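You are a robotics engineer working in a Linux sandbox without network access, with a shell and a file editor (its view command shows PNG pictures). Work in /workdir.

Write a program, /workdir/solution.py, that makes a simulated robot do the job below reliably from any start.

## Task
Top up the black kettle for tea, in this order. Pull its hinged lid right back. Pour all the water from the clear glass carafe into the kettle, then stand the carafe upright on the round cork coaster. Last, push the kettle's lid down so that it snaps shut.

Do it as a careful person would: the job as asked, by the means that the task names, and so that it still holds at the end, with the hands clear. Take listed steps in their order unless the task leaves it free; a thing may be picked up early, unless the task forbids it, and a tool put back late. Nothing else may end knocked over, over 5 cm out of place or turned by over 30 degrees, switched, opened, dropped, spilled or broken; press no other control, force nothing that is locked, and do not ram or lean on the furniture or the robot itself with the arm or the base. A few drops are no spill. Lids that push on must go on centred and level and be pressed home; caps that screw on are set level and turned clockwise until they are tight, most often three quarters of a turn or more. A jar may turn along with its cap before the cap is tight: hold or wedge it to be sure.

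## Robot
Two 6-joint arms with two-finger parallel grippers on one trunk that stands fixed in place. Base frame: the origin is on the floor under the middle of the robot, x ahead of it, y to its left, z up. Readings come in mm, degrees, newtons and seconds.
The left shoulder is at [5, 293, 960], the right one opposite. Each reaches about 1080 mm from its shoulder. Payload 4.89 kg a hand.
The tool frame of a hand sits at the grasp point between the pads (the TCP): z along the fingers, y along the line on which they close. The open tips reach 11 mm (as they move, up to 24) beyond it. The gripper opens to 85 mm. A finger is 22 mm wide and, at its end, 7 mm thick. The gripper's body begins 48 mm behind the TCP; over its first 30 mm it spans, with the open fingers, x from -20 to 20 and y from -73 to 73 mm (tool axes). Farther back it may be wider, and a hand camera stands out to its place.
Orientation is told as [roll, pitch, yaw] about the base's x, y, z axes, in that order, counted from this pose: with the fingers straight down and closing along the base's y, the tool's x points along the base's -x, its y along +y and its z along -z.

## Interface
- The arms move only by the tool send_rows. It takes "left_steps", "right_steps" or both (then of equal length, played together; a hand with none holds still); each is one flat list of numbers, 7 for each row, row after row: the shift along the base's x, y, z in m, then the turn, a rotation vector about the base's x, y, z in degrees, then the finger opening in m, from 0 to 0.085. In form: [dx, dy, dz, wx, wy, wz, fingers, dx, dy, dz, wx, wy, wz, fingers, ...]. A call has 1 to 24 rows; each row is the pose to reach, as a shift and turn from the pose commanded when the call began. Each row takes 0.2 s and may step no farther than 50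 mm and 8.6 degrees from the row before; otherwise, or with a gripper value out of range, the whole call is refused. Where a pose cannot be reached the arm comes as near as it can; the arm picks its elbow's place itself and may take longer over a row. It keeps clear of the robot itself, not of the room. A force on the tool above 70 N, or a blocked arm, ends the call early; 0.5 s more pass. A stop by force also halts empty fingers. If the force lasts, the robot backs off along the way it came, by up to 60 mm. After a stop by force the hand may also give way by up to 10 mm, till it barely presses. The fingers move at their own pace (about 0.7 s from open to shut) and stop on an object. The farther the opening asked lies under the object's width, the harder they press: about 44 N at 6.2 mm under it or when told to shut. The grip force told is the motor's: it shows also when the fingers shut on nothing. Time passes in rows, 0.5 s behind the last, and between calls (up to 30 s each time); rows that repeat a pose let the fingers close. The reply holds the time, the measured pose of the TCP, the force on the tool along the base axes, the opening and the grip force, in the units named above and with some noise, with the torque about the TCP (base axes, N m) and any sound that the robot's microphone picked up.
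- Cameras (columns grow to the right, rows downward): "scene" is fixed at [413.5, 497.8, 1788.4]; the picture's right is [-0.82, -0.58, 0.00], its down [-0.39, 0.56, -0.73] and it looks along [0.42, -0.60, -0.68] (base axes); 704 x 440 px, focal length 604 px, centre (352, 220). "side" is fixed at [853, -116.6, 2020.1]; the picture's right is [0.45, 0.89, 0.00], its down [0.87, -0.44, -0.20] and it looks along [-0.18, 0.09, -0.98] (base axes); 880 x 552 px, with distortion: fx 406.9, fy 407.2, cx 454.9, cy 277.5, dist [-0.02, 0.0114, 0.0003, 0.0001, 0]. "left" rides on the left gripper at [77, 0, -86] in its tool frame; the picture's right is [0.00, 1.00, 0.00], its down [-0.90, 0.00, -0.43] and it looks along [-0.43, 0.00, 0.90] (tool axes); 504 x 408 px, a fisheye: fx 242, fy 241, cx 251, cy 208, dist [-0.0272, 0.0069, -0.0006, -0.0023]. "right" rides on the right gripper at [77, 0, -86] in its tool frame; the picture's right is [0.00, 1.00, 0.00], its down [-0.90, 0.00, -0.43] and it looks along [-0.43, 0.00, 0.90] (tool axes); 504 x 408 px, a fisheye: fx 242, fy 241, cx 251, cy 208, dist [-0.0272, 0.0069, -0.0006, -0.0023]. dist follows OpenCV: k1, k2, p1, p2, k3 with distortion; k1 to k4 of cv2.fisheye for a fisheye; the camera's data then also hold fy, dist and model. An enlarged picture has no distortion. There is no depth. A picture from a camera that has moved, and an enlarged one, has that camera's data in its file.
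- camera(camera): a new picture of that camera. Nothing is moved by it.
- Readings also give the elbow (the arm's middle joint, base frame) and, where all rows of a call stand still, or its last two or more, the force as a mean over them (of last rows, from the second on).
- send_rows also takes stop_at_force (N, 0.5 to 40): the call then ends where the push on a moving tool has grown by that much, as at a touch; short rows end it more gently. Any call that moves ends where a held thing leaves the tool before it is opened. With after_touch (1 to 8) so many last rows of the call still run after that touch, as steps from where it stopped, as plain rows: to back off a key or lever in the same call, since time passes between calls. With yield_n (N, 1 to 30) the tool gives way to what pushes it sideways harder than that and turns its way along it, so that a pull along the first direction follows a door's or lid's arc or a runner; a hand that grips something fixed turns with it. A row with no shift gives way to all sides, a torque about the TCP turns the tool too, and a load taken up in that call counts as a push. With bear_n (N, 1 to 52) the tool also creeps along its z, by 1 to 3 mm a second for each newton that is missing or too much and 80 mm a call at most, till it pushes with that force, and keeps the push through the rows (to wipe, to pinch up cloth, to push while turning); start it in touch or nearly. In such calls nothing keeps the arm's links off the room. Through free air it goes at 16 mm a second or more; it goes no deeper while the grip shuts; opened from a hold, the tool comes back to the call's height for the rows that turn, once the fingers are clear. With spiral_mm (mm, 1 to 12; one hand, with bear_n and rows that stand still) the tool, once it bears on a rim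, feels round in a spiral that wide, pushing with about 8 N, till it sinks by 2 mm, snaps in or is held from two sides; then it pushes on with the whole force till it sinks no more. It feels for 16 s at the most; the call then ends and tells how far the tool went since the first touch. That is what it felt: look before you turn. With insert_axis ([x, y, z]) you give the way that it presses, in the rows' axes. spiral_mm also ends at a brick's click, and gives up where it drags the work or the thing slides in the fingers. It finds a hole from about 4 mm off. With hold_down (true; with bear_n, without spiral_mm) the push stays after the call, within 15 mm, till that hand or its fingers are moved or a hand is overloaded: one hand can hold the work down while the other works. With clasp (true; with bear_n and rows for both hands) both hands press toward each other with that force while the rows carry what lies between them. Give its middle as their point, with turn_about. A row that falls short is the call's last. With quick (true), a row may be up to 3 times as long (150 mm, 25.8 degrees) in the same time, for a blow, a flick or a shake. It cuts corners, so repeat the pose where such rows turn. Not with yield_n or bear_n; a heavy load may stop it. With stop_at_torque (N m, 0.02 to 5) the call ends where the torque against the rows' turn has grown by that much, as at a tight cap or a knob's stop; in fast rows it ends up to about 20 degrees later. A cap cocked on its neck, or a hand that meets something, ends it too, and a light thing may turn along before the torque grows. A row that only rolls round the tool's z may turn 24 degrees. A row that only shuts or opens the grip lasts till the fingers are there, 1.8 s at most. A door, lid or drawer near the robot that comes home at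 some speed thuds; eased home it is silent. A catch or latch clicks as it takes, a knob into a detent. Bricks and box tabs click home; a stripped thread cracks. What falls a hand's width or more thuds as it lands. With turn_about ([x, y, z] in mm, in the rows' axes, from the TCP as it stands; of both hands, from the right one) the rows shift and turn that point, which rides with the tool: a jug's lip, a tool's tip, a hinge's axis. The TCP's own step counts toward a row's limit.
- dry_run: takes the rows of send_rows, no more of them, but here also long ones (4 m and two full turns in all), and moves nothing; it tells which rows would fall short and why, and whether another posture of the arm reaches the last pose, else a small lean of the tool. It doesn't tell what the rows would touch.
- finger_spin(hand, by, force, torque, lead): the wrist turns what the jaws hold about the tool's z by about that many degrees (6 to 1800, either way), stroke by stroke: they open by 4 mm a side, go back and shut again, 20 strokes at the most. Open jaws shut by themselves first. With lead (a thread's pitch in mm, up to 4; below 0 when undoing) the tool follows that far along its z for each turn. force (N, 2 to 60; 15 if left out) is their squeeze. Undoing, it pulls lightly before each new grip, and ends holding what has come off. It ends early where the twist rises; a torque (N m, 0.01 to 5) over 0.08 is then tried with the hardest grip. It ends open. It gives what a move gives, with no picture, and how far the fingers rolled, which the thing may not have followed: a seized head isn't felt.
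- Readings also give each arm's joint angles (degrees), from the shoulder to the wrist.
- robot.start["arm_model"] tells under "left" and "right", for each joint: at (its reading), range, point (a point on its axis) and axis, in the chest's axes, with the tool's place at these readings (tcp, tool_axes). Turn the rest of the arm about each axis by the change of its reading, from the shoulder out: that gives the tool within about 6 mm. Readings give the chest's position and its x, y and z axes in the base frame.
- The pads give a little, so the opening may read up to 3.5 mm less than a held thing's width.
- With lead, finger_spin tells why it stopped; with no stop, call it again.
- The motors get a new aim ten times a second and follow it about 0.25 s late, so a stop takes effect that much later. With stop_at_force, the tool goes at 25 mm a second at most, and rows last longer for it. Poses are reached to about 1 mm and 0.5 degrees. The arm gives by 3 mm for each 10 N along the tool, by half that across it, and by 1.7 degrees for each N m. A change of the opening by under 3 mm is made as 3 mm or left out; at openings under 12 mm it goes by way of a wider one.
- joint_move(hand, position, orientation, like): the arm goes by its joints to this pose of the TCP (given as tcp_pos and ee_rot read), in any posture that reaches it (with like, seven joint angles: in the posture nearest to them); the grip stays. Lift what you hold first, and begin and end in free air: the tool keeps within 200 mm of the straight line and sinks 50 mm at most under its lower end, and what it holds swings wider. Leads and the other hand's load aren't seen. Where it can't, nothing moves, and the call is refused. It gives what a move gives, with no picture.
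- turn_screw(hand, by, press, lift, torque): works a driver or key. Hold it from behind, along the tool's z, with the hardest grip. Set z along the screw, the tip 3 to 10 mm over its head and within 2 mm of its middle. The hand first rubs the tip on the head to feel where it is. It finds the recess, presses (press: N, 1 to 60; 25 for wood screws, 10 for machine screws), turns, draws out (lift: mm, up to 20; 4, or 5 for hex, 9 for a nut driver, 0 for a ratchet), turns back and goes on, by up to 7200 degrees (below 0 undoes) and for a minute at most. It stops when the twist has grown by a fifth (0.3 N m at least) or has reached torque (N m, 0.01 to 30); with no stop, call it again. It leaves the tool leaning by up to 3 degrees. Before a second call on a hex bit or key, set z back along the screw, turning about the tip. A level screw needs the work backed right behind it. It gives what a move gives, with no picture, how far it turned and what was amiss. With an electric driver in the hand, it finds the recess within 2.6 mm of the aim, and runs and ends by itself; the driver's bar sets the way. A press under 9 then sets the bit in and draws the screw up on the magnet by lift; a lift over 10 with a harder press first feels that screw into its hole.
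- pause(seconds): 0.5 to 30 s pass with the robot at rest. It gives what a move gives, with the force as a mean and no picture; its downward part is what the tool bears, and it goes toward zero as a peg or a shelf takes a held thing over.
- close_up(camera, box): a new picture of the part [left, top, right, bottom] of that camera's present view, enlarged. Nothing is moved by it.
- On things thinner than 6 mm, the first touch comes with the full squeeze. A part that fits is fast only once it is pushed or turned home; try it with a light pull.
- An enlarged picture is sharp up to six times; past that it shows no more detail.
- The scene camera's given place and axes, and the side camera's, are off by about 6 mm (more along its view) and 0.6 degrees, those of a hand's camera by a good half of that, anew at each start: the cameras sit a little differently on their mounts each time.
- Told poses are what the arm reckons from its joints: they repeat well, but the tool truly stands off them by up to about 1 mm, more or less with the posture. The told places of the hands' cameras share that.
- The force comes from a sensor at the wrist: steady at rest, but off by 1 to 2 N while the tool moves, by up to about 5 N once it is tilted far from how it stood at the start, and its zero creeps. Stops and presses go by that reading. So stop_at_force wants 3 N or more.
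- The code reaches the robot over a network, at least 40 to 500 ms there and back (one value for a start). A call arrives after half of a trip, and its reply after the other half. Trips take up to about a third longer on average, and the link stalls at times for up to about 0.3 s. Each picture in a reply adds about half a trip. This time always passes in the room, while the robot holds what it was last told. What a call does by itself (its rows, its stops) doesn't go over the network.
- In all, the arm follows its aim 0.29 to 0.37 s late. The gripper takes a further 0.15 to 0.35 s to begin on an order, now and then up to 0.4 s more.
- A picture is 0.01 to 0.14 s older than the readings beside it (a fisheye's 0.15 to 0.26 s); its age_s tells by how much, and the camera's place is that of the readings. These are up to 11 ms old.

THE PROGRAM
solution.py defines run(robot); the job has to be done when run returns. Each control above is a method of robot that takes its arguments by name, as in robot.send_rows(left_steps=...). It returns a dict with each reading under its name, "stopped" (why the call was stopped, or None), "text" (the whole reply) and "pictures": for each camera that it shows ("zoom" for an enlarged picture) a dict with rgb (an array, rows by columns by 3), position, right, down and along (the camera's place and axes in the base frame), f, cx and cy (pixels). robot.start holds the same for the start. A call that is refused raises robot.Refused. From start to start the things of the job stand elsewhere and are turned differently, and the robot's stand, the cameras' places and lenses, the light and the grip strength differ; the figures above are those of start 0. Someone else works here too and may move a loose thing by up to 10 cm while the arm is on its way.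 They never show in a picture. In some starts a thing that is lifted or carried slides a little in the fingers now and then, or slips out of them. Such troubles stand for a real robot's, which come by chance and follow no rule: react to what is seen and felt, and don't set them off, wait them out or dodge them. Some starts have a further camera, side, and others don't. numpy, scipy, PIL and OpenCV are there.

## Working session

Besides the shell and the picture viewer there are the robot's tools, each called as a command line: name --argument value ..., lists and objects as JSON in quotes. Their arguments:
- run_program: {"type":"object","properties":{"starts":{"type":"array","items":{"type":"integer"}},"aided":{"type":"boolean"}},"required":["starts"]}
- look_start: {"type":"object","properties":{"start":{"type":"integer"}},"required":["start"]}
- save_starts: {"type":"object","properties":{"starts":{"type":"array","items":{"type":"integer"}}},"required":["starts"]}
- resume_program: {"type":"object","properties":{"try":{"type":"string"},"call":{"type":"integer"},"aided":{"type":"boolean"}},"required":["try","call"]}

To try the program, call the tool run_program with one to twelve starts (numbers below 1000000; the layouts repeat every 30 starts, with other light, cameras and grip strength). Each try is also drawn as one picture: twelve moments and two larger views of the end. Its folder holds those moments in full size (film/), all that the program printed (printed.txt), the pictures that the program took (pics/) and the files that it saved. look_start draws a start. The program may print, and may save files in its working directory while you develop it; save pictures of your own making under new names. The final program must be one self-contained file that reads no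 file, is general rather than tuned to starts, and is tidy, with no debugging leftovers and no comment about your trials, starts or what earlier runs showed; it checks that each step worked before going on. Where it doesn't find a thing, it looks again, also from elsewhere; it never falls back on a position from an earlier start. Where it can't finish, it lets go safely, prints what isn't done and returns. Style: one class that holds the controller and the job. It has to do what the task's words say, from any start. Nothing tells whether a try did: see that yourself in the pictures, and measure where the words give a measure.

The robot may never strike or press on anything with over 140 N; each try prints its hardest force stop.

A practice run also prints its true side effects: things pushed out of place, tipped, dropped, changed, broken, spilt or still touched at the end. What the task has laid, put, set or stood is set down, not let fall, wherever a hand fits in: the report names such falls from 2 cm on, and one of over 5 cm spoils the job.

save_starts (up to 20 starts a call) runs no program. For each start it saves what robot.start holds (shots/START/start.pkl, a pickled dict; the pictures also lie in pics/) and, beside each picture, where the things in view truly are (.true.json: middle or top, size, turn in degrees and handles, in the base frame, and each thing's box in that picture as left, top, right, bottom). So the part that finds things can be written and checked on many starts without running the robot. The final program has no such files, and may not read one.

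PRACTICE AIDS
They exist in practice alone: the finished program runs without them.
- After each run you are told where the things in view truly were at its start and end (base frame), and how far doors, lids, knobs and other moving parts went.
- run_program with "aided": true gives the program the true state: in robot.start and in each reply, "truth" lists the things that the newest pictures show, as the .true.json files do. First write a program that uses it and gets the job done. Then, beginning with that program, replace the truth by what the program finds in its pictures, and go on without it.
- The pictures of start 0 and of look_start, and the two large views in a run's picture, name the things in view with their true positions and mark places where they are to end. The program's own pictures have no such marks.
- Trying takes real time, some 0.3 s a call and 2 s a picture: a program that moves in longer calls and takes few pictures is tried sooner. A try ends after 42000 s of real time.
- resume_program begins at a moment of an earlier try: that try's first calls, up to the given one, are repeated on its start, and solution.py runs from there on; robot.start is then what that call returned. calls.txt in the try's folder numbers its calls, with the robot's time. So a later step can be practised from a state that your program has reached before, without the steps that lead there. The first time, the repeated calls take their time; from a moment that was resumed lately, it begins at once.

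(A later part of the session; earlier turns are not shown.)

```bash
cd /workdir && awk '/FAULT after watch_coaster/{f=1} f' runs/012_start18/log.txt | cut -c1-200 | head -75
```

```text
PRINT FAULT after watch_coaster
stand_carafe raised  K[ 0.  -0.4 -1.2] yaw0.5 lid-1.9 O[ 1.1 -2.8] H[ 2.  -0.1 -3.9 -1.3] [-3.1  1.5  1.9] 0.4s
PRINT Could not stand the carafe on the coaster: injected
    192.0 l 4 [561.2, 99.8, 1260.5] F [-1.0, 1.9, 0.3] w 85.3 lid 82.0  
    193.4 l 2 [546.2, 137.1, 1338.0] F [-1.0, 1.5, 0.4] w 85.3 lid 82.0  
    195.5 l 6 [455.5, 152.6, 1364.8] F [-0.4, 1.0, 0.7] w 85.3 lid 82.0  
    198.4 r 10 [830.1, -246.4, 1111.7] F [-0.5, 4.7, -7.9] w 56.1 lid 82.0  
    200.2 r 4 [829.7, -245.4, 1053.9] F [-0.4, 3.9, -7.1] w 56.1 lid 82.0  
    203.3 r 24 [829.8, -246.1, 1045.8] F [-0.4, 3.9, -5.1] w 56.1 lid 82.0 stopped in row 12 (right hand): the force on the tool changed by as much as was asked; the 
    205.5 r 3 [829.8, -246.1, 1045.8] F [-0.5, 4.3, -2.4] w 85.3 lid 82.0  
    207.2 r 4 [771.9, -262.6, 1047.2] F [-0.4, 4.7, -2.4] w 85.3 lid 82.0  
set_down   K[ 0.  -0.4 -1.2] yaw0.5 lid-1.9 O[ 1.1 -2.8] C[-2.1  5.6] 0.0s
    208.9 r 4 [713.9, -278.3, 1048.8] F [-0.2, 4.1, -2.8] w 85.3 lid 82.0  
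    210.3 r 2 [660.6, -293.7, 1089.8] F [-0.6, 3.9, -3.9] w 85.3 lid 82.0  
    212.8 r 8 [459.0, -186.3, 1362.7] F [-0.7, 0.8, -1.4] w 85.3 lid 82.0  
    214.0 l 1 [455.7, 152.4, 1364.7] F [-0.8, 0.9, 0.8] w 85.3 lid 82.0  
    215.1 r 1 [459.2, -186.3, 1362.9] F [-0.9, 0.7, -1.1] w 85.3 lid 82.0  
see_coaster True s0.99 s0.97 m0.78 K[ 0.  -0.4 -1.2] yaw0.5 lid-1.9 O[ 0.3 -1.3] C[-2.1  5.6] 0.1s
    218.6 l 1 [454.9, 153.3, 1364.0] F [-0.7, 1.0, 0.8] w 85.3 lid 82.0  
    219.7 r 1 [459.0, -185.4, 1362.8] F [-1.0, 0.7, -1.4] w 85.3 lid 82.0  
see_carafe True s0.43 s0.52 m0.58 K[ 0.  -0.4 -1.2] yaw0.5 lid-1.9 O[ 0.3 -1.3] C[ 1.2 -2.1] 0.3s
    224.4 l 5 [578.3, 19.3, 1298.1] F [-1.1, 2.0, 0.8] w 85.3 lid 82.0  
    226.5 r 6 [649.6, -303.9, 1216.9] F [-0.5, 0.6, -1.6] w 85.3 lid 82.0  
see_carafe True s0.50 m0.58 K[ 0.  -0.4 -1.2] yaw0.5 lid-1.9 O[ 0.3 -1.3] C[ 0.9 -1.7] 1.8s
    231.4 r 7 [695.7, -289.5, 1040.3] F [-0.2, 4.2, -3.5] w 85.3 lid 82.0  
see_carafe True s0.47 m0.63 K[ 0.  -0.4 -1.2] yaw0.5 lid-1.9 O[ 0.3 -1.3] C[ 4.8 -7. ] 0.1s
    233.3 r 3 [766.5, -271.6, 1039.4] F [-0.5, 4.0, -2.4] w 85.3 lid 82.0  
see_carafe True s0.44 m0.60 K[ 0.  -0.4 -1.2] yaw0.5 lid-1.9 O[ 0.3 -1.3] C[ 1.5 -3.3] 0.1s
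    235.5 r 4 [826.4, -256.0, 1039.2] F [-0.6, 4.1, -2.6] w 85.3 lid 82.0  
    pause 236.8 [-1.1, 1.6, 0.9] [-0.7, 4.41, -2.53]
    239.6 r 3 [825.6, -255.6, 1039.8] F [-0.5, 4.3, -2.8] w 56.4 lid 82.0  
    242.1 r 8 [826.1, -256.0, 1109.4] F [-0.5, 4.3, -8.3] w 58.1 lid 82.0  
    pause 243.4 [-1.15, 1.52, 0.91] [-0.44, 4.2, -8.51]
take_carafe   K[ 0.  -0.4 -1.2] yaw0.5 lid-1.9 O[ 0.3 -1.3] H[1. 0. 3. 0.] [-4.6 -0.1  8.4] 2.1s
    246.3 r 10 [660.3, -164.6, 1111.0] F [0.8, 2.5, -8.6] w 58.1 lid 82.0  
    248.1 l 3 [577.1, 59.4, 1219.8] F [-0.8, 1.9, 0.8] w 85.3 lid 82.0  
see_coaster True s0.97 m0.82 K[ 0.  -0.4 -1.2] yaw0.5 lid-1.9 O[ 1.4 -2.1] H[1. 0. 3. 0.] [-3.5 -1.8  7.7] 0.2s
see_held_carafe True s0.43 m0.51 K[ 0.  -0.4 -1.2] yaw0.5 lid-1.9 O[ 1.4 -2.1] H[ 2.1 -0.1  2.  -3.4] [-1.   0.1  6.7] 0.2s
    250.6 r 4 [663.0, -163.6, 1063.2] F [1.1, 2.5, -7.1] w 58.1 lid 82.0  
    251.8 l 1 [577.3, 59.4, 1218.6] F [-1.1, 1.6, 0.8] w 85.3 lid 82.0  
see_coaster True s0.92 m0.74 K[ 0.  -0.4 -1.2] yaw0.5 lid-1.9 O[ 1.  -2.8] H[ 2.1 -0.1  2.  -3.4] [-1.5  0.2  6.6] 0.2s
see_held_carafe True s0.38 m0.56 K[ 0.  -0.4 -1.2] yaw0.5 lid-1.9 O[ 1.  -2.8] H[ 1.  -0.1  0.  -4.2] [-2.2 -0.5  7.9] 0.1s
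    253.6 r 1 [664.5, -163.8, 1058.8] F [0.1, 2.5, -7.5] w 58.1 lid 82.0  
    255.4 r 24 [664.4, -163.9, 1057.2] F [0.3, 2.0, -6.1] w 58.1 lid 82.0 stopped in row 6 (right hand): the force on the tool changed by as much as was asked; the  
    256.8 r 22 [664.0, -164.0, 1057.1] F [0.5, 2.1, -7.0] w 58.1 lid 82.0 stopped in row 3 (right hand): the force on the tool changed by as much as was asked; the  
    258.2 r 22 [664.0, -164.1, 1057.0] F [0.7, 2.3, -6.9] w 58.1 lid 82.0 stopped in row 3 (right hand): the force on the tool changed by as much as was asked; the  
    260.1 r 5 [663.6, -163.2, 1126.5] F [0.6, 2.3, -8.7] w 58.1 lid 82.0  
set_down raised  K[ 0.  -0.4 -1.2] yaw0.5 lid-1.9 O[ 1.  -2.8] H[ 1.  -0.1  0.  -4.2] [-2.9 -0.3  8.5] 0.0s
stand_carafe raised  K[ 0.  -0.4 -1.2] yaw0.5 lid-1.9 O[ 1.  -2.8] H[ 1.  -0.1  0.  -4.2] [-2.9 -0.3  8.5] 5.2s
PRINT Could not stand the carafe on the coaster: the carafe found no rest at the right height
    262.1 l 5 [561.4, 99.9, 1260.0] F [-0.9, 1.5, 0.5] w 85.3 lid 82.0  
    263.4 l 2 [546.6, 137.0, 1337.9] F [-0.6, 1.6, 0.3] w 85.3 lid 82.0  
    265.5 l 6 [456.2, 152.9, 1364.9] F [-0.8, 1.4, 0.9] w 85.3 lid 82.0  
    268.5 r 10 [829.6, -254.8, 1109.8] F [-0.8, 4.1, -8.0] w 58.1 lid 82.0  
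    270.2 r 4 [829.2, -255.2, 1053.1] F [-0.7, 3.7, -7.7] w 58.1 lid 82.0  
    272.3 r 24 [828.4, -255.1, 1051.0] F [-0.4, 4.0, -4.9] w 58.1 lid 82.0 stopped in row 7 (right hand): the force on the tool changed by as much as was asked; the  
    273.8 r 22 [828.4, -254.6, 1051.0] F [-0.5, 3.4, -5.7] w 58.1 lid 82.0 stopped in row 4 (right hand): the force on the tool changed by as much as was asked; the  
    275.3 r 22 [828.5, -254.8, 1051.0] F [-0.4, 4.0, -5.6] w 58.1 lid 82.0 stopped in row 4 (right hand): the force on the tool changed by as much as was asked; the  
    277.2 r 5 [828.9, -254.9, 1120.4] F [-0.9, 3.5, -8.4] w 58.1 lid 82.0  
set_down raised  K[ 0.  -0.4 -1.2] yaw0.5 lid-1.9 O[ 1.  -2.8] H[ 1.  -0.1  0.  -4.2] [-2.2 -0.2  8.4] 0.0s
PRINT Could not take the hands clear: the carafe found no rest at the right height
    280.1 r 10 [664.2, -163.2, 1111.1] F [0.6, 2.8, -8.7] w 58.1 lid 82.0  
    282.3 l 6 [577.3, 58.4, 1219.5] F [-0.9, 2.3, 0.9] w 85.3 lid 82.0  
see_coaster True s0.98 m0.82 K[ 0.  -0.4 -1.2] yaw0.5 lid-1.9 O[ 1.2 -2.7] H[ 1.  -0.1  0.  -4.2] [-2.  -0.5  8.2] 0.2s
see_held_carafe True s0.42 m0.54 K[ 0.  -0.4 -1.2] yaw0.5 lid-1.9 O[ 1.2 -2.7] H[ 1.1 -0.1 -1.  -4.6] [-2.4 -0.7  8.2] 0.2s
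    284.7 r 4 [664.8, -162.3, 1061.9] F [0.6, 2.3, -7.8] w 58.1 lid 82.0  
    285.9 l 1 [577.4, 58.3, 1219.4] F [-1.0, 2.0, 0.8] w 85.3 lid 82.0  
see_coaster True s0.91 m0.74 K[ 0.  -0.4 -1.2] yaw0.5 lid-1.9 O[ 0.8 -2.6] H[ 1.1 -0.1 -1.  -4.6] [-2.8 -1.2  8.1] 0.2s
see_held_carafe True s0.37 m0.50 K[ 0.  -0.4 -1.2] yaw0.5 lid-1.9 O[ 0.8 -2.6] H[ 1.8 -0.2 -0.8 -5. ] [-2.3 -0.9  7.3] 0.2s
    287.8 r 1 [665.1, -163.4, 1059.3] F [0.3, 2.0, -8.3] w 58.1 lid 82.0  
    289.6 r 23 [664.2, -163.5, 1057.3] F [0.1, 2.9, -6.6] w 58.1 lid 82.0 stopped in row 5 (right hand): the force on the tool changed by as much as was asked; the  
    291.0 r 21 [664.1, -163.5, 1057.3] F [0.5, 2.6, -6.2] w 58.1 lid 82.0 stopped in row 4 (right hand): the force on the tool changed by as much as was asked; the  
    292.4 r 21 [664.1, -163.5, 1057.3] F [0.2, 3.0, -6.1] w 58.1 lid 82.0 stopped in row 3 (right hand): the force on the tool changed by as much as was asked; the  
    294.4 r 5 [665.1, -163.1, 1126.7] F [0.4, 2.3, -8.8] w 58.1 lid 82.0  
set_down raised  K[ 0.  -0.4 -1.2] yaw0.5 lid-1.9 O[ 0.8 -2.6] H[ 1.8 -0.2 -0.8 -5. ] [-1.5 -0.7  6.9] 0.0s
```

```bash
cd /workdir && awk '/hold_kettle/{f=1} f' runs/012_start19/log.txt | cut -c1-200 | head -42; echo ......; awk '/FAULT before set_down/{f=1} f' runs/012_start19/log.txt | grep -v '^   ' | cut -c1-200 | head -40
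```

```text
hold_kettle   K[-0.2  0.9  0.2] yaw0.5 lid0.2 O[-0.2 -1.7] C[ 1.5 -1.7] 1.0s
    61.8 l 3 [888.2, 186.5, 1127.3] F [2.7, -1.0, 0.7] w 50.3 lid -0.0  
see_knob  m0.65 K[-0.5 -0.1  0.2] yaw-0.4 lid0.2 O[-0.2 -1.7] C[ 1.5 -1.7] 0.2s
    64.5 l 5 [940.9, 155.1, 1090.8] F [2.8, -1.2, 0.8] w 50.3 lid -0.0  
    66.2 l 3 [941.2, 154.4, 1090.9] F [1.9, -0.9, 1.2] w 23.5 lid -0.0  
    pause 67.3 [1.82, -0.98, 1.06] [3.64, 1.77, 27.09]
PRINT MOVED kettle [950.0, 106.0, 959.0] [948.0, 114.0, 963.0] 7
    72.3 l 22 [942.1, 146.8, 1101.3] F [-0.2, -3.1, -14.0] w 23.5 lid 0.1  
    pause 73.4 [-0.11, -3.48, -14.14] [4.94, 0.38, 21.16]
    75.7 l 8 [939.9, 141.8, 1116.8] F [-0.2, -5.1, -3.1] w 23.5 lid 12.6  
    pause 76.7 [-0.12, -6.06, -3.6] [4.4, 7.72, 20.67]
PRINT MOVED kettle [946.0, 117.0, 963.0] [949.0, 107.0, 959.0] 0
    77.6 r 1 [947.2, 45.9, 1042.9] F [2.7, 6.1, 1.5] w 25.5 lid 18.7  
    79.7 r 3 [947.1, 46.2, 1043.0] F [0.9, 1.4, -1.9] w 51.3 lid 16.9  
    81.3 r 5 [915.2, 10.8, 1079.6] F [0.7, 1.7, -0.9] w 51.3 lid 16.3  
    82.4 r 2 [886.2, -19.8, 1154.6] F [1.0, 1.8, -1.1] w 51.3 lid 16.2  
    85.9 r 14 [457.6, -186.6, 1363.7] F [-0.5, 1.8, 0.0] w 85.3 lid 16.1  
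PRINT FAULT before swing_lid
    87.6 l 5 [940.9, 114.4, 1136.0] F [2.2, 3.4, 2.7] w 23.5 lid 40.0  
open_lid raised  K[ 0.5 -0.1  0.2] yaw-0.4 lid2.0 O[-0.2 -1.7] C[ 1.5 -1.7] 2.9s
PRINT Could not open the lid: injected mid swing
    90.6 l 3 [940.4, 114.1, 1136.5] F [1.9, -0.2, 0.9] w 47.6 lid 2.9  
    92.1 l 4 [890.6, 121.8, 1168.5] F [1.4, -0.7, 1.1] w 47.6 lid 2.9  
    93.2 l 2 [845.6, 129.6, 1238.2] F [1.9, -0.5, 0.2] w 47.6 lid 2.9  
    96.0 l 10 [454.8, 152.8, 1364.5] F [1.3, -0.8, -0.3] w 85.3 lid 2.9  
    96.9 r 1 [458.3, -186.2, 1362.3] F [0.0, 0.9, 0.5] w 85.3 lid 2.9  
    99.8 l 11 [846.4, 286.5, 1173.6] F [3.1, -0.8, 0.4] w 85.3 lid 2.9  
    102.0 l 7 [770.6, 171.1, 1173.1] F [1.9, -1.2, 1.4] w 85.3 lid 2.9  
    103.6 l 4 [801.2, 242.3, 1173.2] F [2.6, -1.9, 0.7] w 85.3 lid 2.9  
see_kettle True s0.61 s0.60 m0.79 K[ 0.8 -1.7  0.2] yaw-0.3 lid-0.6 O[-0.2 -1.7] C[ 1.5 -1.7] 1.3s
    105.8 r 1 [458.1, -186.6, 1362.6] F [0.4, 0.8, -0.4] w 85.3 lid 2.9  
see_carafe True s0.64 m0.70 K[ 0.8 -1.7  0.2] yaw-0.3 lid-0.6 O[-0.2 -1.7] C[-0.2 -1.9] 0.1s
    109.6 r 14 [884.3, -17.1, 1159.2] F [0.6, 1.9, -1.1] w 45.2 lid 2.9  
    110.8 r 3 [917.6, 14.3, 1080.5] F [1.3, 0.8, -1.4] w 45.2 lid 2.9  
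see_kettle True s0.55 s0.58 m0.86 K[ 0.8 -1.7  0.2] yaw-0.3 lid-0.0 O[-0.2 -1.7] C[-0.2 -1.9] 0.5s
    112.9 r 4 [946.5, 43.8, 1045.3] F [0.7, 1.2, -0.2] w 45.2 lid 2.9  
    114.6 r 3 [946.5, 43.9, 1044.4] F [1.6, 0.8, 0.0] w 25.5 lid 2.9  
    pause 115.6 [2.47, -0.95, 0.48] [1.98, 1.04, -0.21]
    120.7 r 22 [946.5, 42.5, 1043.9] F [4.6, 1.4, 27.8] w 25.5 lid 2.9  
    pause 121.8 [2.48, -0.93, 0.48] [4.23, 1.24, 27.9]
hold_kettle   K[1.8 0.3 0.2] yaw-0.3 lid-0.0 O[-0.2 -1.7] C[-0.2 -1.9] 0.8s
    123.9 l 3 [889.6, 183.9, 1131.1] F [2.4, -1.2, 0.6] w 50.3 lid 2.9  
......
PRINT FAULT before set_down
set_down   K[-1.3 -0.7  0.2] yaw0.7 lid-0.7 O[ 0.4 -3.2] C[-0.6  5.8] 0.0s
see_coaster True s0.88 m0.55 K[-1.3 -0.7  0.2] yaw0.7 lid-0.7 O[ 0.2 -1.8] C[-0.6  5.8] 0.1s
see_carafe True s0.50 m0.63 K[-1.3 -0.7  0.2] yaw0.7 lid-0.7 O[ 0.2 -1.8] C[ 0.4 -0.1] 0.2s
stand_carafe raised  K[-1.3 -0.7  0.2] yaw0.7 lid-0.7 O[ 0.2 -1.8] C[ 0.4 -0.1] 1.2s
PRINT Could not stand the carafe on the coaster: the carafe is not seen on the coaster
see_coaster True s0.96 s0.76 m0.24 K[-1.3 -0.7  0.2] yaw0.7 lid-0.7 O[-0.3 -1.4] C[ 0.4 -0.1] 0.1s
see_carafe True s0.36 s0.42 m0.36 K[-1.3 -0.7  0.2] yaw0.7 lid-0.7 O[-0.3 -1.4] C[ 3.  -2.7] 0.3s
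see_carafe False s0.31 K[-1.3 -0.7  0.2] yaw0.7 lid-0.7 O[-0.3 -1.4] C[ 3.  -2.7] 1.7s
see_carafe True s0.36 s0.40 m0.34 K[-1.3 -0.7  0.2] yaw0.7 lid-0.7 O[-0.3 -1.4] C[ 2.8 -2.8] 0.2s
see_carafe False s0.32 K[-1.3 -0.7  0.2] yaw0.7 lid-0.7 O[-0.3 -1.4] C[ 2.8 -2.8] 1.7s
see_carafe True s0.36 s0.41 m0.34 K[-1.3 -0.7  0.2] yaw0.7 lid-0.7 O[-0.3 -1.4] C[ 2.9 -2.7] 0.2s
see_carafe False s0.29 K[-1.3 -0.7  0.2] yaw0.7 lid-0.7 O[-0.3 -1.4] C[ 2.9 -2.7] 1.3s
see_carafe True s0.34 s0.41 m0.36 K[-1.3 -0.7  0.2] yaw0.7 lid-0.7 O[-0.3 -1.4] C[ 3.  -2.7] 0.2s
see_carafe False s0.33 K[-1.3 -0.7  0.2] yaw0.7 lid-0.7 O[-0.3 -1.4] C[ 3.  -2.7] 1.4s
see_carafe True s0.36 s0.40 m0.33 K[-1.3 -0.7  0.2] yaw0.7 lid-0.7 O[-0.3 -1.4] C[ 2.9 -2.4] 0.2s
take_carafe raised  K[-1.3 -0.7  0.2] yaw0.7 lid-0.7 O[-0.3 -1.4] C[ 2.9 -2.4] 12.5s
stand_carafe raised  K[-1.3 -0.7  0.2] yaw0.7 lid-0.7 O[-0.3 -1.4] C[ 2.9 -2.4] 15.2s
PRINT Could not stand the carafe on the coaster: the carafe does not keep its place
see_coaster True s0.97 s0.79 m0.29 K[-1.3 -0.7  0.2] yaw0.7 lid-0.7 O[-0.2 -1.7] C[ 2.9 -2.4] 0.1s
see_carafe True s0.36 s0.40 m0.30 K[-1.3 -0.7  0.2] yaw0.7 lid-0.7 O[-0.2 -1.7] C[ 4.  -2.5] 0.1s
see_carafe False s0.30 K[-1.3 -0.7  0.2] yaw0.7 lid-0.7 O[-0.2 -1.7] C[ 4.  -2.5] 1.6s
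see_carafe True s0.35 s0.41 m0.36 K[-1.3 -0.7  0.2] yaw0.7 lid-0.7 O[-0.2 -1.7] C[ 2.9 -2.6] 0.2s
see_carafe False s0.31 K[-1.3 -0.7  0.2] yaw0.7 lid-0.7 O[-0.2 -1.7] C[ 2.9 -2.6] 1.8s
see_carafe True s0.35 s0.42 m0.35 K[-1.3 -0.7  0.2] yaw0.7 lid-0.7 O[-0.2 -1.7] C[ 2.8 -2.7] 0.2s
see_carafe True s0.36 m0.45 K[-1.3 -0.7  0.2] yaw0.7 lid-0.7 O[-0.2 -1.7] C[ 1.3 -1.4] 1.3s
see_carafe True s0.55 m0.52 K[-1.3 -0.7  0.2] yaw0.7 lid-0.7 O[-0.2 -1.7] C[  5.3 -12.7] 0.1s
take_carafe raised  K[-1.3 -0.7  0.2] yaw0.7 lid-0.7 O[-0.2 -1.7] C[  5.3 -12.7] 8.1s
stand_carafe raised  K[-1.3 -0.7  0.2] yaw0.7 lid-0.7 O[-0.2 -1.7] C[  5.3 -12.7] 10.4s
PRINT Could not stand the carafe on the coaster: the carafe is not where it was
see_coaster True s0.93 s0.65 m0.14 K[-1.3 -0.7  0.2] yaw0.7 lid-0.7 O[ 1.9 -4.1] C[  5.3 -12.7] 0.1s
see_carafe False s0.39 s0.18 K[-1.3 -0.7  0.2] yaw0.7 lid-0.7 O[ 1.9 -4.1] C[  5.3 -12.7] 0.2s
see_carafe False s0.22 K[-1.3 -0.7  0.2] yaw0.7 lid-0.7 O[ 1.9 -4.1] C[  5.3 -12.7] 0.2s
see_carafe False s0.21 K[-1.3 -0.7  0.2] yaw0.7 lid-0.7 O[ 1.9 -4.1] C[  5.3 -12.7] 0.1s
see_carafe False s0.38 s0.35 K[-1.3 -0.7  0.2] yaw0.7 lid-0.7 O[ 1.9 -4.1] C[  5.3 -12.7] 0.1s
see_carafe False s0.25 K[-1.3 -0.7  0.2] yaw0.7 lid-0.7 O[ 1.9 -4.1] C[  5.3 -12.7] 0.1s
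see_carafe False s0.20 K[-1.3 -0.7  0.2] yaw0.7 lid-0.7 O[ 1.9 -4.1] C[  5.3 -12.7] 0.2s
see_carafe True s0.45 s0.50 m0.43 K[-1.3 -0.7  0.2] yaw0.7 lid-0.7 O[ 1.9 -4.1] C[ 2.8 -3.1] 0.2s
see_carafe False s0.36 K[-1.3 -0.7  0.2] yaw0.7 lid-0.7 O[ 1.9 -4.1] C[ 2.8 -3.1] 1.3s
see_carafe True s0.36 s0.40 m0.34 K[-1.3 -0.7  0.2] yaw0.7 lid-0.7 O[ 1.9 -4.1] C[ 3.1 -2.7] 0.2s
```

```bash
cd /workdir && for r in runs/009_* runs/010_*; do echo $r $(grep -E "^(hold|held |pop)" $r/printed.txt | tr '\n' ' '); done; for r in runs/011_* runs/012_*; do echo $r; awk '/^hold_kettle/{f=1;n=0} f{n++; if(n>4&&n<9)print}' $r/log.txt | head -4| cut -c1-150; done
```

```text
runs/009_start11 hold (45, 50, 1, array([31., 50., 39.])) held 24.3 push 23.040000000000003 -90.0 pop 11.0 [0.1, -3.3, -1.4] [ 0. -32. -101.] 0
runs/009_start30 hold (45, 40, 1, array([181., 52., 47.])) held 25.2 push 22.62 -89.0 pop 10.6 [0.3, -0.6, 2.5] [ 0. -31. -101.] 0
runs/009_start35 hold (45, 40, 1, array([61., 52., 47.])) held 25.2 push 22.580000000000002 -89.0 pop 10.4 [-1.4, 3.6, 2.2] [ -1. -32. -101.] 0
runs/009_start8 hold (45, 60, 1, array([39., 47., 35.])) held 24.4 push 23.02 -90.0 pop 11.0 [-2.0, 2.3, 0.3] [ 1. -32. -101.] 0
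runs/010_start1 hold (60, 60, 1, array([133., 49., 50.])) held 24.0 push 30.0 -90.0 pop 10.5 [-1.3, -1.2, -1.5] [ 1. -32. -101.] 0
runs/010_start10 hold (60, 60, 1, array([87., 49., 50.])) held 24.0 push 29.669999999999998 -90.0 pop 10.9 [-0.3, 0.2, -1.1] [ 0. -32. -101.] 0
runs/010_start2 hold (60, 60, 1, array([69., 49., 50.])) held 24.5 push 20.52 -90.0 pop 10.9 [-3.6, 0.8, 0.4] [ 0. -31. -101.] 0
runs/010_start4 hold (60, 60, 1, array([102., 49., 50.])) held 24.0 push 27.89 -90.0 pop 10.3 [-0.4, -1.0, 2.9] [ 0. -31. -101.] 0
runs/010_start5 hold (45, 40, 1, array([61., 52., 47.])) held 25.2 push 27.62 -89.0 pop 9.7 [-6.2, -4.9, -6.1] [ 0. -30. -101.] 0
runs/010_start6 hold (45, 40, 1, array([146., 52., 47.])) held 25.1 push 29.77 -90.0 pop 10.4 [3.9, 0.5, 0.2] [ -1. -32. -101.] 1
runs/010_start7 hold (60, 60, 1, array([194., 49., 50.])) held 24.2 push 31.75 -90.0 pop 10.0 [2.9, 4.2, 0.6] [ 0. -32. -101.] 0
runs/010_start9 hold (60, 60, 1, array([87., 49., 50.])) held 24.1 push 29.84 -90.0 pop 10.6 [2.1, -0.2, 1.4] [ 0. -32. -101.] 0
runs/011_start12
    98.6 l 3 [889.5, 155.8, 1090.5] F [-3.0, 1.8, 0.3] w 23.6 lid -0.0  
    104.0 l 21 [889.6, 148.2, 1104.9] F [-5.2, 2.3, 0.3] w 23.6 lid 10.1  
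    105.3 r 1 [898.3, 45.2, 1044.0] F [1.8, 0.1, 1.5] w 24.7 lid 10.4  
    107.6 r 3 [897.9, 45.3, 1042.1] F [0.6, 0.4, -1.7] w 49.0 lid 10.4  
runs/011_start14
    72.8 l 3 [940.8, 157.7, 1091.1] F [-1.4, -3.8, 0.2] w 23.6 lid -0.0  
    77.7 l 21 [941.1, 151.1, 1105.0] F [-3.4, -3.6, -1.1] w 23.6 lid 9.7  
    78.6 r 1 [947.2, 45.6, 1044.5] F [-1.5, -1.4, 2.6] w 24.9 lid 9.6  
    80.2 r 3 [947.3, 45.6, 1041.6] F [-1.5, -1.3, -0.2] w 50.4 lid 9.7  
runs/012_start15
    88.9 l 3 [892.7, 204.2, 1090.3] F [1.2, 2.4, 4.4] w 23.5 lid 0.0  
    pause 90.0 [1.18, 2.53, 4.13] [5.23, 1.5, 22.16]
    96.0 l 21 [892.6, 197.0, 1104.0] F [0.4, 3.8, 4.4] w 23.5 lid 10.0  
    pause 97.1 [0.44, 4.11, 4.6] [5.0, 0.51, 21.37]
runs/012_start16
    74.3 l 3 [843.3, 104.5, 1090.6] F [-1.6, -0.9, 0.4] w 23.6 lid 0.0  
    pause 75.5 [-1.7, -1.09, 0.51] [-0.52, -0.12, 32.64]
    80.4 l 20 [843.0, 98.1, 1103.6] F [-1.2, -1.2, -0.7] w 23.6 lid 9.3  
    pause 81.6 [-1.4, -1.24, -0.75] [-0.48, 0.27, 32.37]
runs/012_start17
    67.3 l 5 [707.9, 224.5, 1199.7] F [2.6, -1.9, 1.5] w 85.3 lid -0.0  
    69.3 l 2 [667.6, 252.3, 1263.9] F [2.6, -2.1, 0.8] w 85.3 lid -0.0  
    71.2 l 6 [454.8, 152.7, 1364.5] F [1.7, -1.8, 0.7] w 85.3 lid -0.0  
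    72.2 r 1 [899.2, -4.9, 1037.9] F [3.1, -0.4, 0.2] w 24.3 lid -0.0  
runs/012_start18
    78.0 l 3 [891.4, 104.6, 1090.5] F [-1.4, 3.1, 1.3] w 23.1 lid 0.0  
    pause 79.2 [-1.7, 3.25, 1.7] [2.31, -0.95, 30.34]
    85.3 l 21 [891.3, 97.3, 1104.6] F [-1.5, 2.2, 1.9] w 23.1 lid 10.4  
    pause 86.5 [-1.91, 2.86, 1.9] [2.1, -2.15, 29.76]
runs/012_start19
    66.2 l 3 [941.2, 154.4, 1090.9] F [1.9, -0.9, 1.2] w 23.5 lid -0.0  
    pause 67.3 [1.82, -0.98, 1.06] [3.64, 1.77, 27.09]
PRINT MOVED kettle [950.0, 106.0, 959.0] [948.0, 114.0, 963.0] 7
    72.3 l 22 [942.1, 146.8, 1101.3] F [-0.2, -3.1, -14.0] w 23.5 lid 0.1  
runs/012_start3
    65.9 l 3 [841.3, 104.4, 1090.6] F [2.4, -0.3, 0.3] w 23.6 lid -0.0  
    pause 67.0 [2.12, -0.22, 0.36] [3.64, -1.59, 22.32]
    72.1 l 22 [842.1, 97.5, 1105.1] F [0.5, 0.4, -1.2] w 23.6 lid 10.8  
    pause 73.2 [0.5, 0.34, -1.64] [3.86, -1.73, 21.56]
```

```bash
cd /workdir && for r in runs/006_* runs/007_* runs/008_*; do echo "== $r"; grep -v "^ *$" $r/printed.txt | cut -c1-170 | head -14; done 2>/dev/null | head -150; head -60 runs/012_start19/calls.txt | cut -c1-120
```

```text
== runs/006_start30
 3.4 l  [457.2, 160.9, 1363.9] F [-0.4, -1.0, 1.2] M [0.03, 0.07, 0.01] w 85.0 0.0 [-0.0]
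 6.8 r  [461.3, -196.6, 1364.1] F [1.0, -2.4, -3.1] M [0.29, -0.14, 0.25] w 85.0 0.1 [-0.0]
 12.8 l  [782.2, 180.6, 1154.8] F [-0.1, -0.8, 2.4] M [-0.05, 0.38, -0.06] w 85.0 0.0 [-0.0]
 15.5 l  [870.6, 245.2, 1155.9] F [-1.1, -1.6, 1.3] M [0.08, 0.05, 0.21] w 85.0 0.0 [-0.0]
 17.8 l  [891.8, 184.4, 1124.6] F [-0.6, -1.3, 1.3] M [0.0, 0.18, 0.06] w 50.4 0.2 [-0.0]
 20.5 l  [941.3, 155.7, 1091.4] F [0.2, -0.9, 1.9] M [0.02, 0.27, -0.03] w 50.4 0.0 [-0.0]
grip 22.8 l  [941.6, 156.3, 1091.3] F [0.58, -0.09, 1.74] M [0.06, 0.24, -0.12] w 23.4 26.5 [0.0]
2 24.3 l  [941.6, 155.2, 1091.9] F [-0.3, -0.7, -2.3] M [-0.12, 0.42, 0.12] w 23.4 27.1 [0.1]
3 25.8 l  [942.9, 154.0, 1093.9] F [-0.3, -2.3, -11.2] M [0.21, 0.35, 0.05] w 23.4 26.5 [0.1]
MOVED kettle [951.0, 108.0, 960.0] [949.0, 113.0, 962.0] 4
4 27.3 l  [941.4, 153.9, 1097.6] F [0.3, -1.4, -11.6] M [0.18, 0.26, 0.01] w 23.4 26.8 [0.1]
5 28.8 l  [941.3, 153.6, 1098.3] F [0.1, -1.3, -7.7] M [-0.08, 0.31, -0.02] w 23.4 26.9 [0.1]
MOVED kettle [949.0, 114.0, 962.0] [923.0, 78.0, 966.0] 5
 32.2 l stopped in row 12 (left hand): the held thing left the tool; the commanded pose is now the measured one [941.4, 94.4, 1146.7] F [0.5, -1.2, 1.9] M [-0.03, 0.32, -
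== runs/006_start32
 2.0 l  [457.2, 161.0, 1364.2] F [0.0, 3.2, 1.5] M [-0.32, 0.12, -0.3] w 85.1 0.0 [-0.0]
 4.0 r  [462.2, -196.5, 1363.6] F [0.5, 0.0, -1.2] M [0.07, -0.04, 0.02] w 85.1 0.0 [-0.0]
 6.5 l  [681.5, 180.7, 1155.4] F [-0.6, 5.4, 2.4] M [-0.32, 0.26, -0.65] w 85.1 0.0 [-0.0]
 8.2 l  [771.4, 244.8, 1155.8] F [-0.6, 3.1, 2.1] M [0.01, 0.17, -0.21] w 85.1 0.1 [-0.0]
 9.5 l  [792.1, 184.6, 1123.9] F [-0.4, 5.2, 2.6] M [-0.11, 0.3, -0.58] w 50.4 0.0 [-0.0]
 11.2 l  [840.9, 155.9, 1091.3] F [-0.5, 5.1, 2.5] M [-0.12, 0.28, -0.56] w 50.4 0.0 [-0.0]
grip 13.1 l  [840.9, 155.8, 1091.2] F [-0.74, 5.0, 2.36] M [-0.18, 0.33, -0.86] w 23.1 42.8 [0.0]
2 14.2 l  [841.1, 154.6, 1094.5] F [-4.7, 6.2, 2.3] M [-0.01, 0.28, -0.58] w 23.1 42.9 [2.5]
3 15.2 l  [841.2, 154.7, 1095.0] F [-1.2, 5.6, 1.6] M [-0.16, 0.35, -0.72] w 23.1 42.8 [2.8]
4 16.2 l  [841.1, 154.2, 1096.7] F [1.7, 8.0, 1.5] M [-0.03, 0.23, -0.63] w 23.1 42.9 [4.0]
5 17.3 l  [841.1, 153.1, 1097.9] F [1.8, 8.3, 1.4] M [-0.08, 0.21, -0.5] w 23.1 42.9 [5.0]
 21.7 l  [840.6, 55.1, 1143.4] F [1.3, 8.7, 0.6] M [-0.54, -0.2, -0.66] w 23.1 42.7 [82.0]
grip 23.6 l  [840.3, 54.2, 1143.0] F [0.16, 6.6, 1.62] M [-0.57, 0.18, -0.67] w 49.9 0.0 [82.0]
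 24.6 l  [782.8, 36.8, 1178.4] F [0.6, 5.5, 1.7] M [-0.52, 0.21, -0.61] w 49.9 0.1 [82.0]
== runs/006_start35
 3.5 l  [457.7, 160.8, 1363.7] F [-0.3, 0.5, 0.1] M [-0.09, -0.04, 0.0] w 85.2 0.0 [-0.0]
 7.0 r  [461.4, -196.4, 1363.9] F [-0.6, 0.6, 0.9] M [-0.03, 0.08, -0.02] w 85.2 0.0 [-0.0]
 13.2 l  [781.5, 230.6, 1154.9] F [-1.2, 0.8, -0.3] M [-0.1, -0.1, -0.03] w 85.2 0.0 [-0.0]
 16.1 l  [870.8, 295.0, 1156.0] F [-0.7, 2.2, -0.2] M [-0.17, -0.04, -0.05] w 85.2 0.0 [-0.0]
 18.4 l  [892.2, 235.3, 1124.5] F [-1.0, 1.9, 0.2] M [-0.13, -0.01, -0.08] w 50.5 0.1 [-0.0]
 21.1 l  [941.3, 205.1, 1091.4] F [-0.9, 1.9, 0.4] M [-0.08, 0.05, -0.09] w 50.5 0.0 [-0.0]
grip 23.4 l  [941.4, 205.9, 1090.6] F [-0.26, 3.22, 0.28] M [-0.08, 0.01, -0.24] w 23.5 28.4 [0.0]
2 25.0 l  [941.5, 204.3, 1091.5] F [-0.8, 2.5, -5.8] M [-0.34, 0.13, -0.2] w 23.5 29.5 [0.1]
3 26.5 l  [942.2, 203.9, 1093.5] F [-0.8, 0.6, -12.9] M [-0.03, 0.13, -0.12] w 23.5 28.3 [0.1]
MOVED kettle [951.0, 158.0, 960.0] [948.0, 163.0, 961.0] 4
4 28.0 l  [941.1, 203.7, 1096.5] F [-0.3, 1.5, -13.3] M [0.06, 0.0, -0.13] w 23.5 28.9 [0.1]
5 29.5 l  [941.3, 202.9, 1097.6] F [-0.1, 1.4, -12.7] M [0.03, -0.04, -0.1] w 23.5 28.6 [0.1]
MOVED kettle [947.0, 164.0, 962.0] [945.0, 101.0, 1007.0] 9
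 36.1 l  [940.7, 106.5, 1145.5] F [-0.4, 0.0, -14.7] M [-0.21, -0.1, 0.0] w 13.2 16.2 [0.1]
== runs/006_start37
 2.4 l  [456.8, 160.8, 1364.0] F [2.4, 0.9, 0.6] M [-0.07, 0.33, -0.16] w 85.2 0.0 [-0.0]
 4.8 r  [461.7, -196.1, 1363.5] F [2.4, 1.8, -0.6] M [-0.12, 0.25, -0.15] w 85.2 0.0 [-0.0]
 8.5 l  [731.5, 130.8, 1155.6] F [3.3, 1.2, 0.9] M [0.0, 0.34, -0.25] w 85.2 0.0 [-0.0]
 10.7 l  [821.1, 195.0, 1155.8] F [3.2, 1.5, 1.5] M [0.11, 0.33, -0.46] w 85.2 0.1 [-0.0]
 12.3 l  [842.6, 134.2, 1123.9] F [3.5, 2.5, 1.7] M [0.06, 0.4, -0.54] w 50.5 0.0 [-0.0]
 14.4 l  [891.2, 105.6, 1091.0] F [3.7, 1.9, 1.8] M [0.09, 0.43, -0.47] w 50.5 0.2 [-0.0]
grip 16.3 l  [891.3, 105.9, 1091.0] F [4.02, 2.43, 1.9] M [0.08, 0.35, -0.62] w 23.5 39.4 [0.0]
2 17.5 l  [891.1, 104.9, 1092.1] F [3.2, 2.4, -3.7] M [-0.24, 0.58, -0.52] w 23.5 38.9 [0.1]
3 18.7 l  [892.2, 104.1, 1093.3] F [3.0, 0.7, -10.7] M [0.06, 0.49, -0.44] w 23.5 39.0 [0.1]
MOVED kettle [901.0, 57.0, 960.0] [897.0, 63.0, 962.0] 4
4 19.8 l  [891.8, 103.9, 1097.6] F [3.1, 1.6, -12.1] M [0.26, 0.35, -0.43] w 23.5 38.6 [0.1]
5 21.0 l  [891.6, 102.4, 1097.7] F [3.6, 1.5, -10.8] M [0.21, 0.35, -0.4] w 23.5 38.2 [0.1]
MOVED kettle [897.0, 62.0, 962.0] [854.0, -60.0, 952.0] 15
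 25.3 l stopped in row 18 (left hand): the held thing left the tool; the commanded pose is now the measured one [889.8, 8.1, 1145.9] F [2.5, 1.2, 1.3] M [-0.08, 0.35, -0.
== runs/007_start30
(np.float64(31.784113083332187), 'corner', 30, 25, 1, array([182.,  48.,  61., 144.]))
    pre [950.0, 107.0, 959.0] -90.0 0 [1060.0, -228.0, 970.0]
grip 16.0 r  [945.0, 24.8, 1035.0] F [0.59, -3.82, -3.79] M [-0.08, -0.37, 0.77] w 27.6 26.4 [-0.0]
    gripped [951.0, 107.0, 959.0] -91.0 0 [1060.0, -228.0, 970.0]
grip 23.8 l  [944.0, 157.7, 1091.4] F [1.56, 0.95, 2.32] M [-0.05, 0.24, 0.2] w 23.4 27.0 [0.0]
2 [1.5, 2.1, -0.6] [-0.3, -6.5, -3.9] 0.1 [953.0, 107.0, 959.0] 0  
3 [2.3, 1.9, -4.7] [-0.5, -6.9, -3.8] 0.1 [953.0, 107.0, 959.0] 1  
4 [1.2, 0.8, -8.1] [0.9, -6.2, -3.9] 0.1 [954.0, 109.0, 961.0] 2  
5 [0.6, 0.2, -13.7] [1.1, -4.8, -3.0] 0.1 [955.0, 111.0, 965.0] 3  
6 [-0.5, -1.5, -14.7] [2.3, -3.6, -1.7] 0.2 [954.0, 112.0, 965.0] 4  
7 [-2.6, -1.4, -13.2] [3.9, -3.5, -3.2] 0.2 [955.0, 112.0, 965.0] 4  
8 [-2.7, -1.0, -14.1] [4.3, -3.3, -3.0] 0.2 [955.0, 112.0, 965.0] 4  
10 [1.6, -4.6, -2.2] [1.0, -0.9, -3.8] 14.1 [953.0, 109.0, 959.0] 0  
    released [953.0, 109.0, 959.0] -92.0 0 [1060.0, -228.0, 970.0]
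== runs/007_start35
(np.float64(31.784113083332187), 'corner', 30, 25, 1, array([ 54.,  48.,  61., 143.]))
    pre [950.0, 157.0, 959.0] -90.0 0 [1014.0, -46.0, 970.0]
grip 15.8 r  [945.2, 74.9, 1034.9] F [-1.52, -0.27, 1.84] M [-0.52, 0.15, 0.25] w 28.0 28.9 [-0.0]
    gripped [951.0, 157.0, 959.0] -90.0 0 [1014.0, -46.0, 970.0]
grip 23.7 l  [943.1, 206.5, 1090.7] F [0.42, 3.45, 0.14] M [-0.19, -0.01, -0.05] w 23.5 29.0 [0.0]
2 [1.8, 3.4, -4.5] [-4.0, -2.5, 1.9] 0.1 [951.0, 156.0, 959.0] 0  
3 [0.8, 2.1, -9.2] [-2.6, -0.3, 1.9] 0.1 [952.0, 160.0, 960.0] 2  
4 [0.9, 3.4, -10.7] [-2.0, -1.6, 1.6] 0.1 [952.0, 160.0, 962.0] 3  
5 [0.8, 2.6, -12.5] [-1.4, -0.6, 1.8] 0.1 [953.0, 161.0, 963.0] 3  
6 [0.0, 1.5, -12.5] [-1.0, 0.3, 1.8] 0.2 [954.0, 162.0, 963.0] 4  
7 [-0.3, 1.7, -13.5] [-1.1, -0.3, 2.0] 0.2 [954.0, 162.0, 964.0] 4  
8 [0.0, 0.9, -0.2] [-3.4, 1.6, 1.6] 11.3 [951.0, 159.0, 959.0] 0  
    released [951.0, 159.0, 959.0] -91.0 0 [1014.0, -46.0, 970.0]
== runs/007_start37
(np.float64(31.784113083332187), 'corner', 30, 25, 1, array([201.,  48.,  61., 144.]))
    pre [900.0, 57.0, 959.0] -90.0 0 [1055.0, -263.0, 970.0]
grip 13.2 r  [894.2, -24.3, 1035.1] F [0.89, 3.03, -0.93] M [-0.27, -0.02, 0.17] w 26.8 38.3 [-0.0]
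    gripped [903.0, 59.0, 959.0] -93.0 0 [1055.0, -263.0, 970.0]
grip 20.0 l  [897.0, 107.6, 1092.6] F [3.49, 2.8, 1.76] M [0.04, 0.31, -0.2] w 23.5 38.5 [0.0]
2 [4.3, 3.9, -1.0] [-0.2, 0.8, -0.9] 0.1 [904.0, 58.0, 959.0] 1  
3 [4.7, 1.8, -10.5] [2.0, 2.6, -1.0] 0.1 [906.0, 61.0, 960.0] 2  
4 [5.2, 2.2, -11.7] [1.6, 2.4, -1.0] 0.2 [905.0, 61.0, 962.0] 3  
5 [4.3, 1.7, -13.0] [1.9, 3.0, -0.4] 0.2 [906.0, 62.0, 963.0] 3  
6 [3.3, -1.6, -4.3] [2.9, 6.0, -0.6] 10.2 [903.0, 60.0, 959.0] 0  
    released [903.0, 59.0, 959.0] -93.0 0 [1055.0, -263.0, 970.0]
== runs/008_start30
(np.float64(27.17037086855466), 'top', 30, 15, 1, array([207.,  41.,  41., 103.]))
    pre [950.0, 107.0, 959.0] -90.0 0 [1060.0, -228.0, 970.0]
grip 15.5 r  [945.7, 48.4, 1041.7] F [1.75, -4.4, -4.69] M [0.3, -0.42, 0.63] w 25.5 26.4 [-0.0]
    gripped [951.0, 107.0, 959.0] -90.0 0 [1060.0, -228.0, 970.0]
 20.2 r  [945.5, 48.1, 1041.3] F [5.3, -3.9, 9.6] M [0.27, -0.42, 0.64] w 25.5 26.7 [-0.0]
    pressed [951.0, 107.0, 959.0] -90.0 0 [1060.0, -228.0, 970.0]
wait 21.6 r  [945.4, 48.1, 1041.3] F [5.55, -3.93, 9.63] M [0.27, -0.37, 0.6] w 25.5 26.6 [-0.0]
    pressed [951.0, 107.0, 959.0] -90.0 0 [1060.0, -228.0, 970.0]
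grip 29.5 l  [942.4, 156.4, 1091.6] F [0.07, -0.99, 1.64] M [-0.05, 0.2, 0.15] w 23.4 26.1 [0.0]
1.5 [-1.1, 0.1, -1.7] [2.9, -6.1, 8.2] 0.1 [951.0, 106.0, 959.0] 0  
2 [-1.5, 0.9, -5.9] [2.3, -8.4, 8.5] 0.1 [951.0, 106.0, 959.0] 0  
2.5 [-1.1, -0.9, -14.6] [3.0, -7.2, 8.8] 0.2 [951.0, 107.0, 960.0] 1  
3 [-1.6, -3.2, -14.0] [3.5, -4.0, 7.7] 0.2 [950.0, 110.0, 961.0] 3  
3.5 [-1.4, -4.8, -14.5] [3.9, -2.3, 7.8] 0.2 [950.0, 111.0, 961.0] 3  
== runs/008_start35
(np.float64(27.17037086855466), 'top', 30, 15, 1, array([ 92.,  41.,  41., 103.]))
    pre [950.0, 157.0, 959.0] -90.0 0 [1014.0, -46.0, 970.0]
grip 15.0 r  [945.4, 98.4, 1041.5] F [-1.24, -0.43, 1.78] M [-0.27, 0.18, 0.04] w 25.2 28.9 [-0.0]
    gripped [950.0, 157.0, 959.0] -90.0 0 [1014.0, -46.0, 970.0]
 19.7 r  [945.0, 97.9, 1041.3] F [2.5, 0.5, 18.3] M [-0.28, 0.44, -0.08] w 25.2 28.8 [-0.0]
    pressed [951.0, 156.0, 959.0] -90.0 0 [1014.0, -46.0, 970.0]
wait 21.1 r  [945.0, 97.9, 1041.3] F [2.38, 0.36, 18.14] M [-0.25, 0.38, -0.1] w 25.2 27.9 [-0.0]
    pressed [951.0, 156.0, 959.0] -91.0 0 [1014.0, -46.0, 970.0]
grip 29.2 l  [942.5, 205.0, 1091.8] F [-0.45, 2.39, 0.1] M [-0.15, -0.1, -0.02] w 23.5 29.0 [0.0]
1.5 [-0.5, 2.8, -3.6] [-1.9, -2.2, 17.3] 0.1 [951.0, 156.0, 959.0] 0  
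2 [-1.4, 2.5, -9.5] [-1.9, -3.5, 17.7] 0.1 [951.0, 155.0, 959.0] 0  
2.5 [-2.0, 0.6, -16.5] [-0.6, -2.1, 17.4] 0.2 [951.0, 156.0, 959.0] 1  
3 [-1.4, -0.3, -4.6] [1.0, 4.2, 16.6] 6.8 [950.0, 159.0, 959.0] 1  
    released [950.0, 160.0, 959.0] -91.0 0 [1014.0, -46.0, 970.0]
== runs/008_start37
(np.float64(28.762556290329353), 'top', 50, 65, 1, array([207.,  42.,  34., 202.]))
    pre [900.0, 57.0, 959.0] -90.0 0 [1055.0, -263.0, 970.0]
grip 13.0 r  [898.1, 0.6, 1045.8] F [0.68, 0.68, 0.41] M [-0.18, 0.65, 0.29] w 23.5 38.3 [-0.0]
    gripped [900.0, 56.0, 959.0] -91.0 0 [1055.0, -263.0, 970.0]
 17.4 r  [898.2, 0.3, 1045.7] F [1.3, 2.5, 17.5] M [0.08, 0.25, -0.03] w 23.5 38.6 [-0.0]
    pressed [901.0, 56.0, 959.0] -91.0 0 [1055.0, -263.0, 970.0]
wait 18.5 r  [898.2, 0.2, 1045.7] F [0.18, 2.04, 17.91] M [-0.34, 0.22, 0.08] w 23.5 38.3 [-0.0]
    pressed [901.0, 56.0, 959.0] -91.0 0 [1055.0, -263.0, 970.0]
grip 25.4 l  [894.0, 105.2, 1091.0] F [4.19, 1.95, 1.61] M [0.09, 0.41, -0.41] w 23.5 38.5 [0.0]
1.5 [4.7, 2.5, -2.7] [-0.2, -1.1, 17.3] 0.1 [901.0, 56.0, 959.0] 0  
2 [2.3, 0.4, -10.1] [0.0, -1.6, 17.9] 0.2 [901.0, 55.0, 959.0] 0  
2.5 [1.7, -2.0, -6.0] [1.5, 6.1, 17.1] 6.6 [901.0, 58.0, 959.0] 0  
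    released [901.0, 58.0, 959.0] -91.0 0 [1055.0, -263.0, 970.0]
1 2.1 s send_rows
2 4.0 s send_rows
3 4.1 s close_up
4 6.0 s close_up
5 8.2 s send_rows
6 9.0 s send_rows
7 9.1 s close_up
8 9.2 s close_up
9 15.6 s close_up
10 15.7 s close_up
11 19.1 s send_rows
12 19.1 s close_up
13 21.2 s send_rows
14 21.3 s close_up
15 22.8 s send_rows
16 22.9 s close_up
17 28.4 s send_rows
18 29.2 s send_rows
19 29.3 s close_up
20 29.4 s close_up
21 30.0 s close_up
22 30.1 s close_up
23 31.1 s send_rows
24 31.9 s send_rows
25 32.0 s close_up
26 32.1 s close_up
27 33.3 s close_up
28 33.4 s close_up
29 36.5 s send_rows
30 36.6 s close_up
31 38.7 s send_rows
32 38.7 s close_up
33 40.2 s send_rows
34 40.3 s close_up
35 42.7 s send_rows
36 42.8 s close_up
37 46.6 s send_rows
38 47.9 s send_rows
39 47.9 s close_up
40 50.0 s send_rows
41 52.5 s send_rows
42 53.5 s pause
43 58.6 s send_rows
44 59.6 s pause
45 61.8 s send_rows
46 61.8 s close_up
47 64.5 s send_rows
48 66.2 s send_rows
49 67.3 s pause
50 72.3 s send_rows
51 73.4 s pause
52 75.7 s send_rows
53 76.7 s pause
54 77.6 s send_rows
55 79.7 s send_rows
56 81.3 s send_rows
57 82.4 s send_rows
58 85.9 s send_rows
59 87.6 s send_rows
60 90.6 s send_rows
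```

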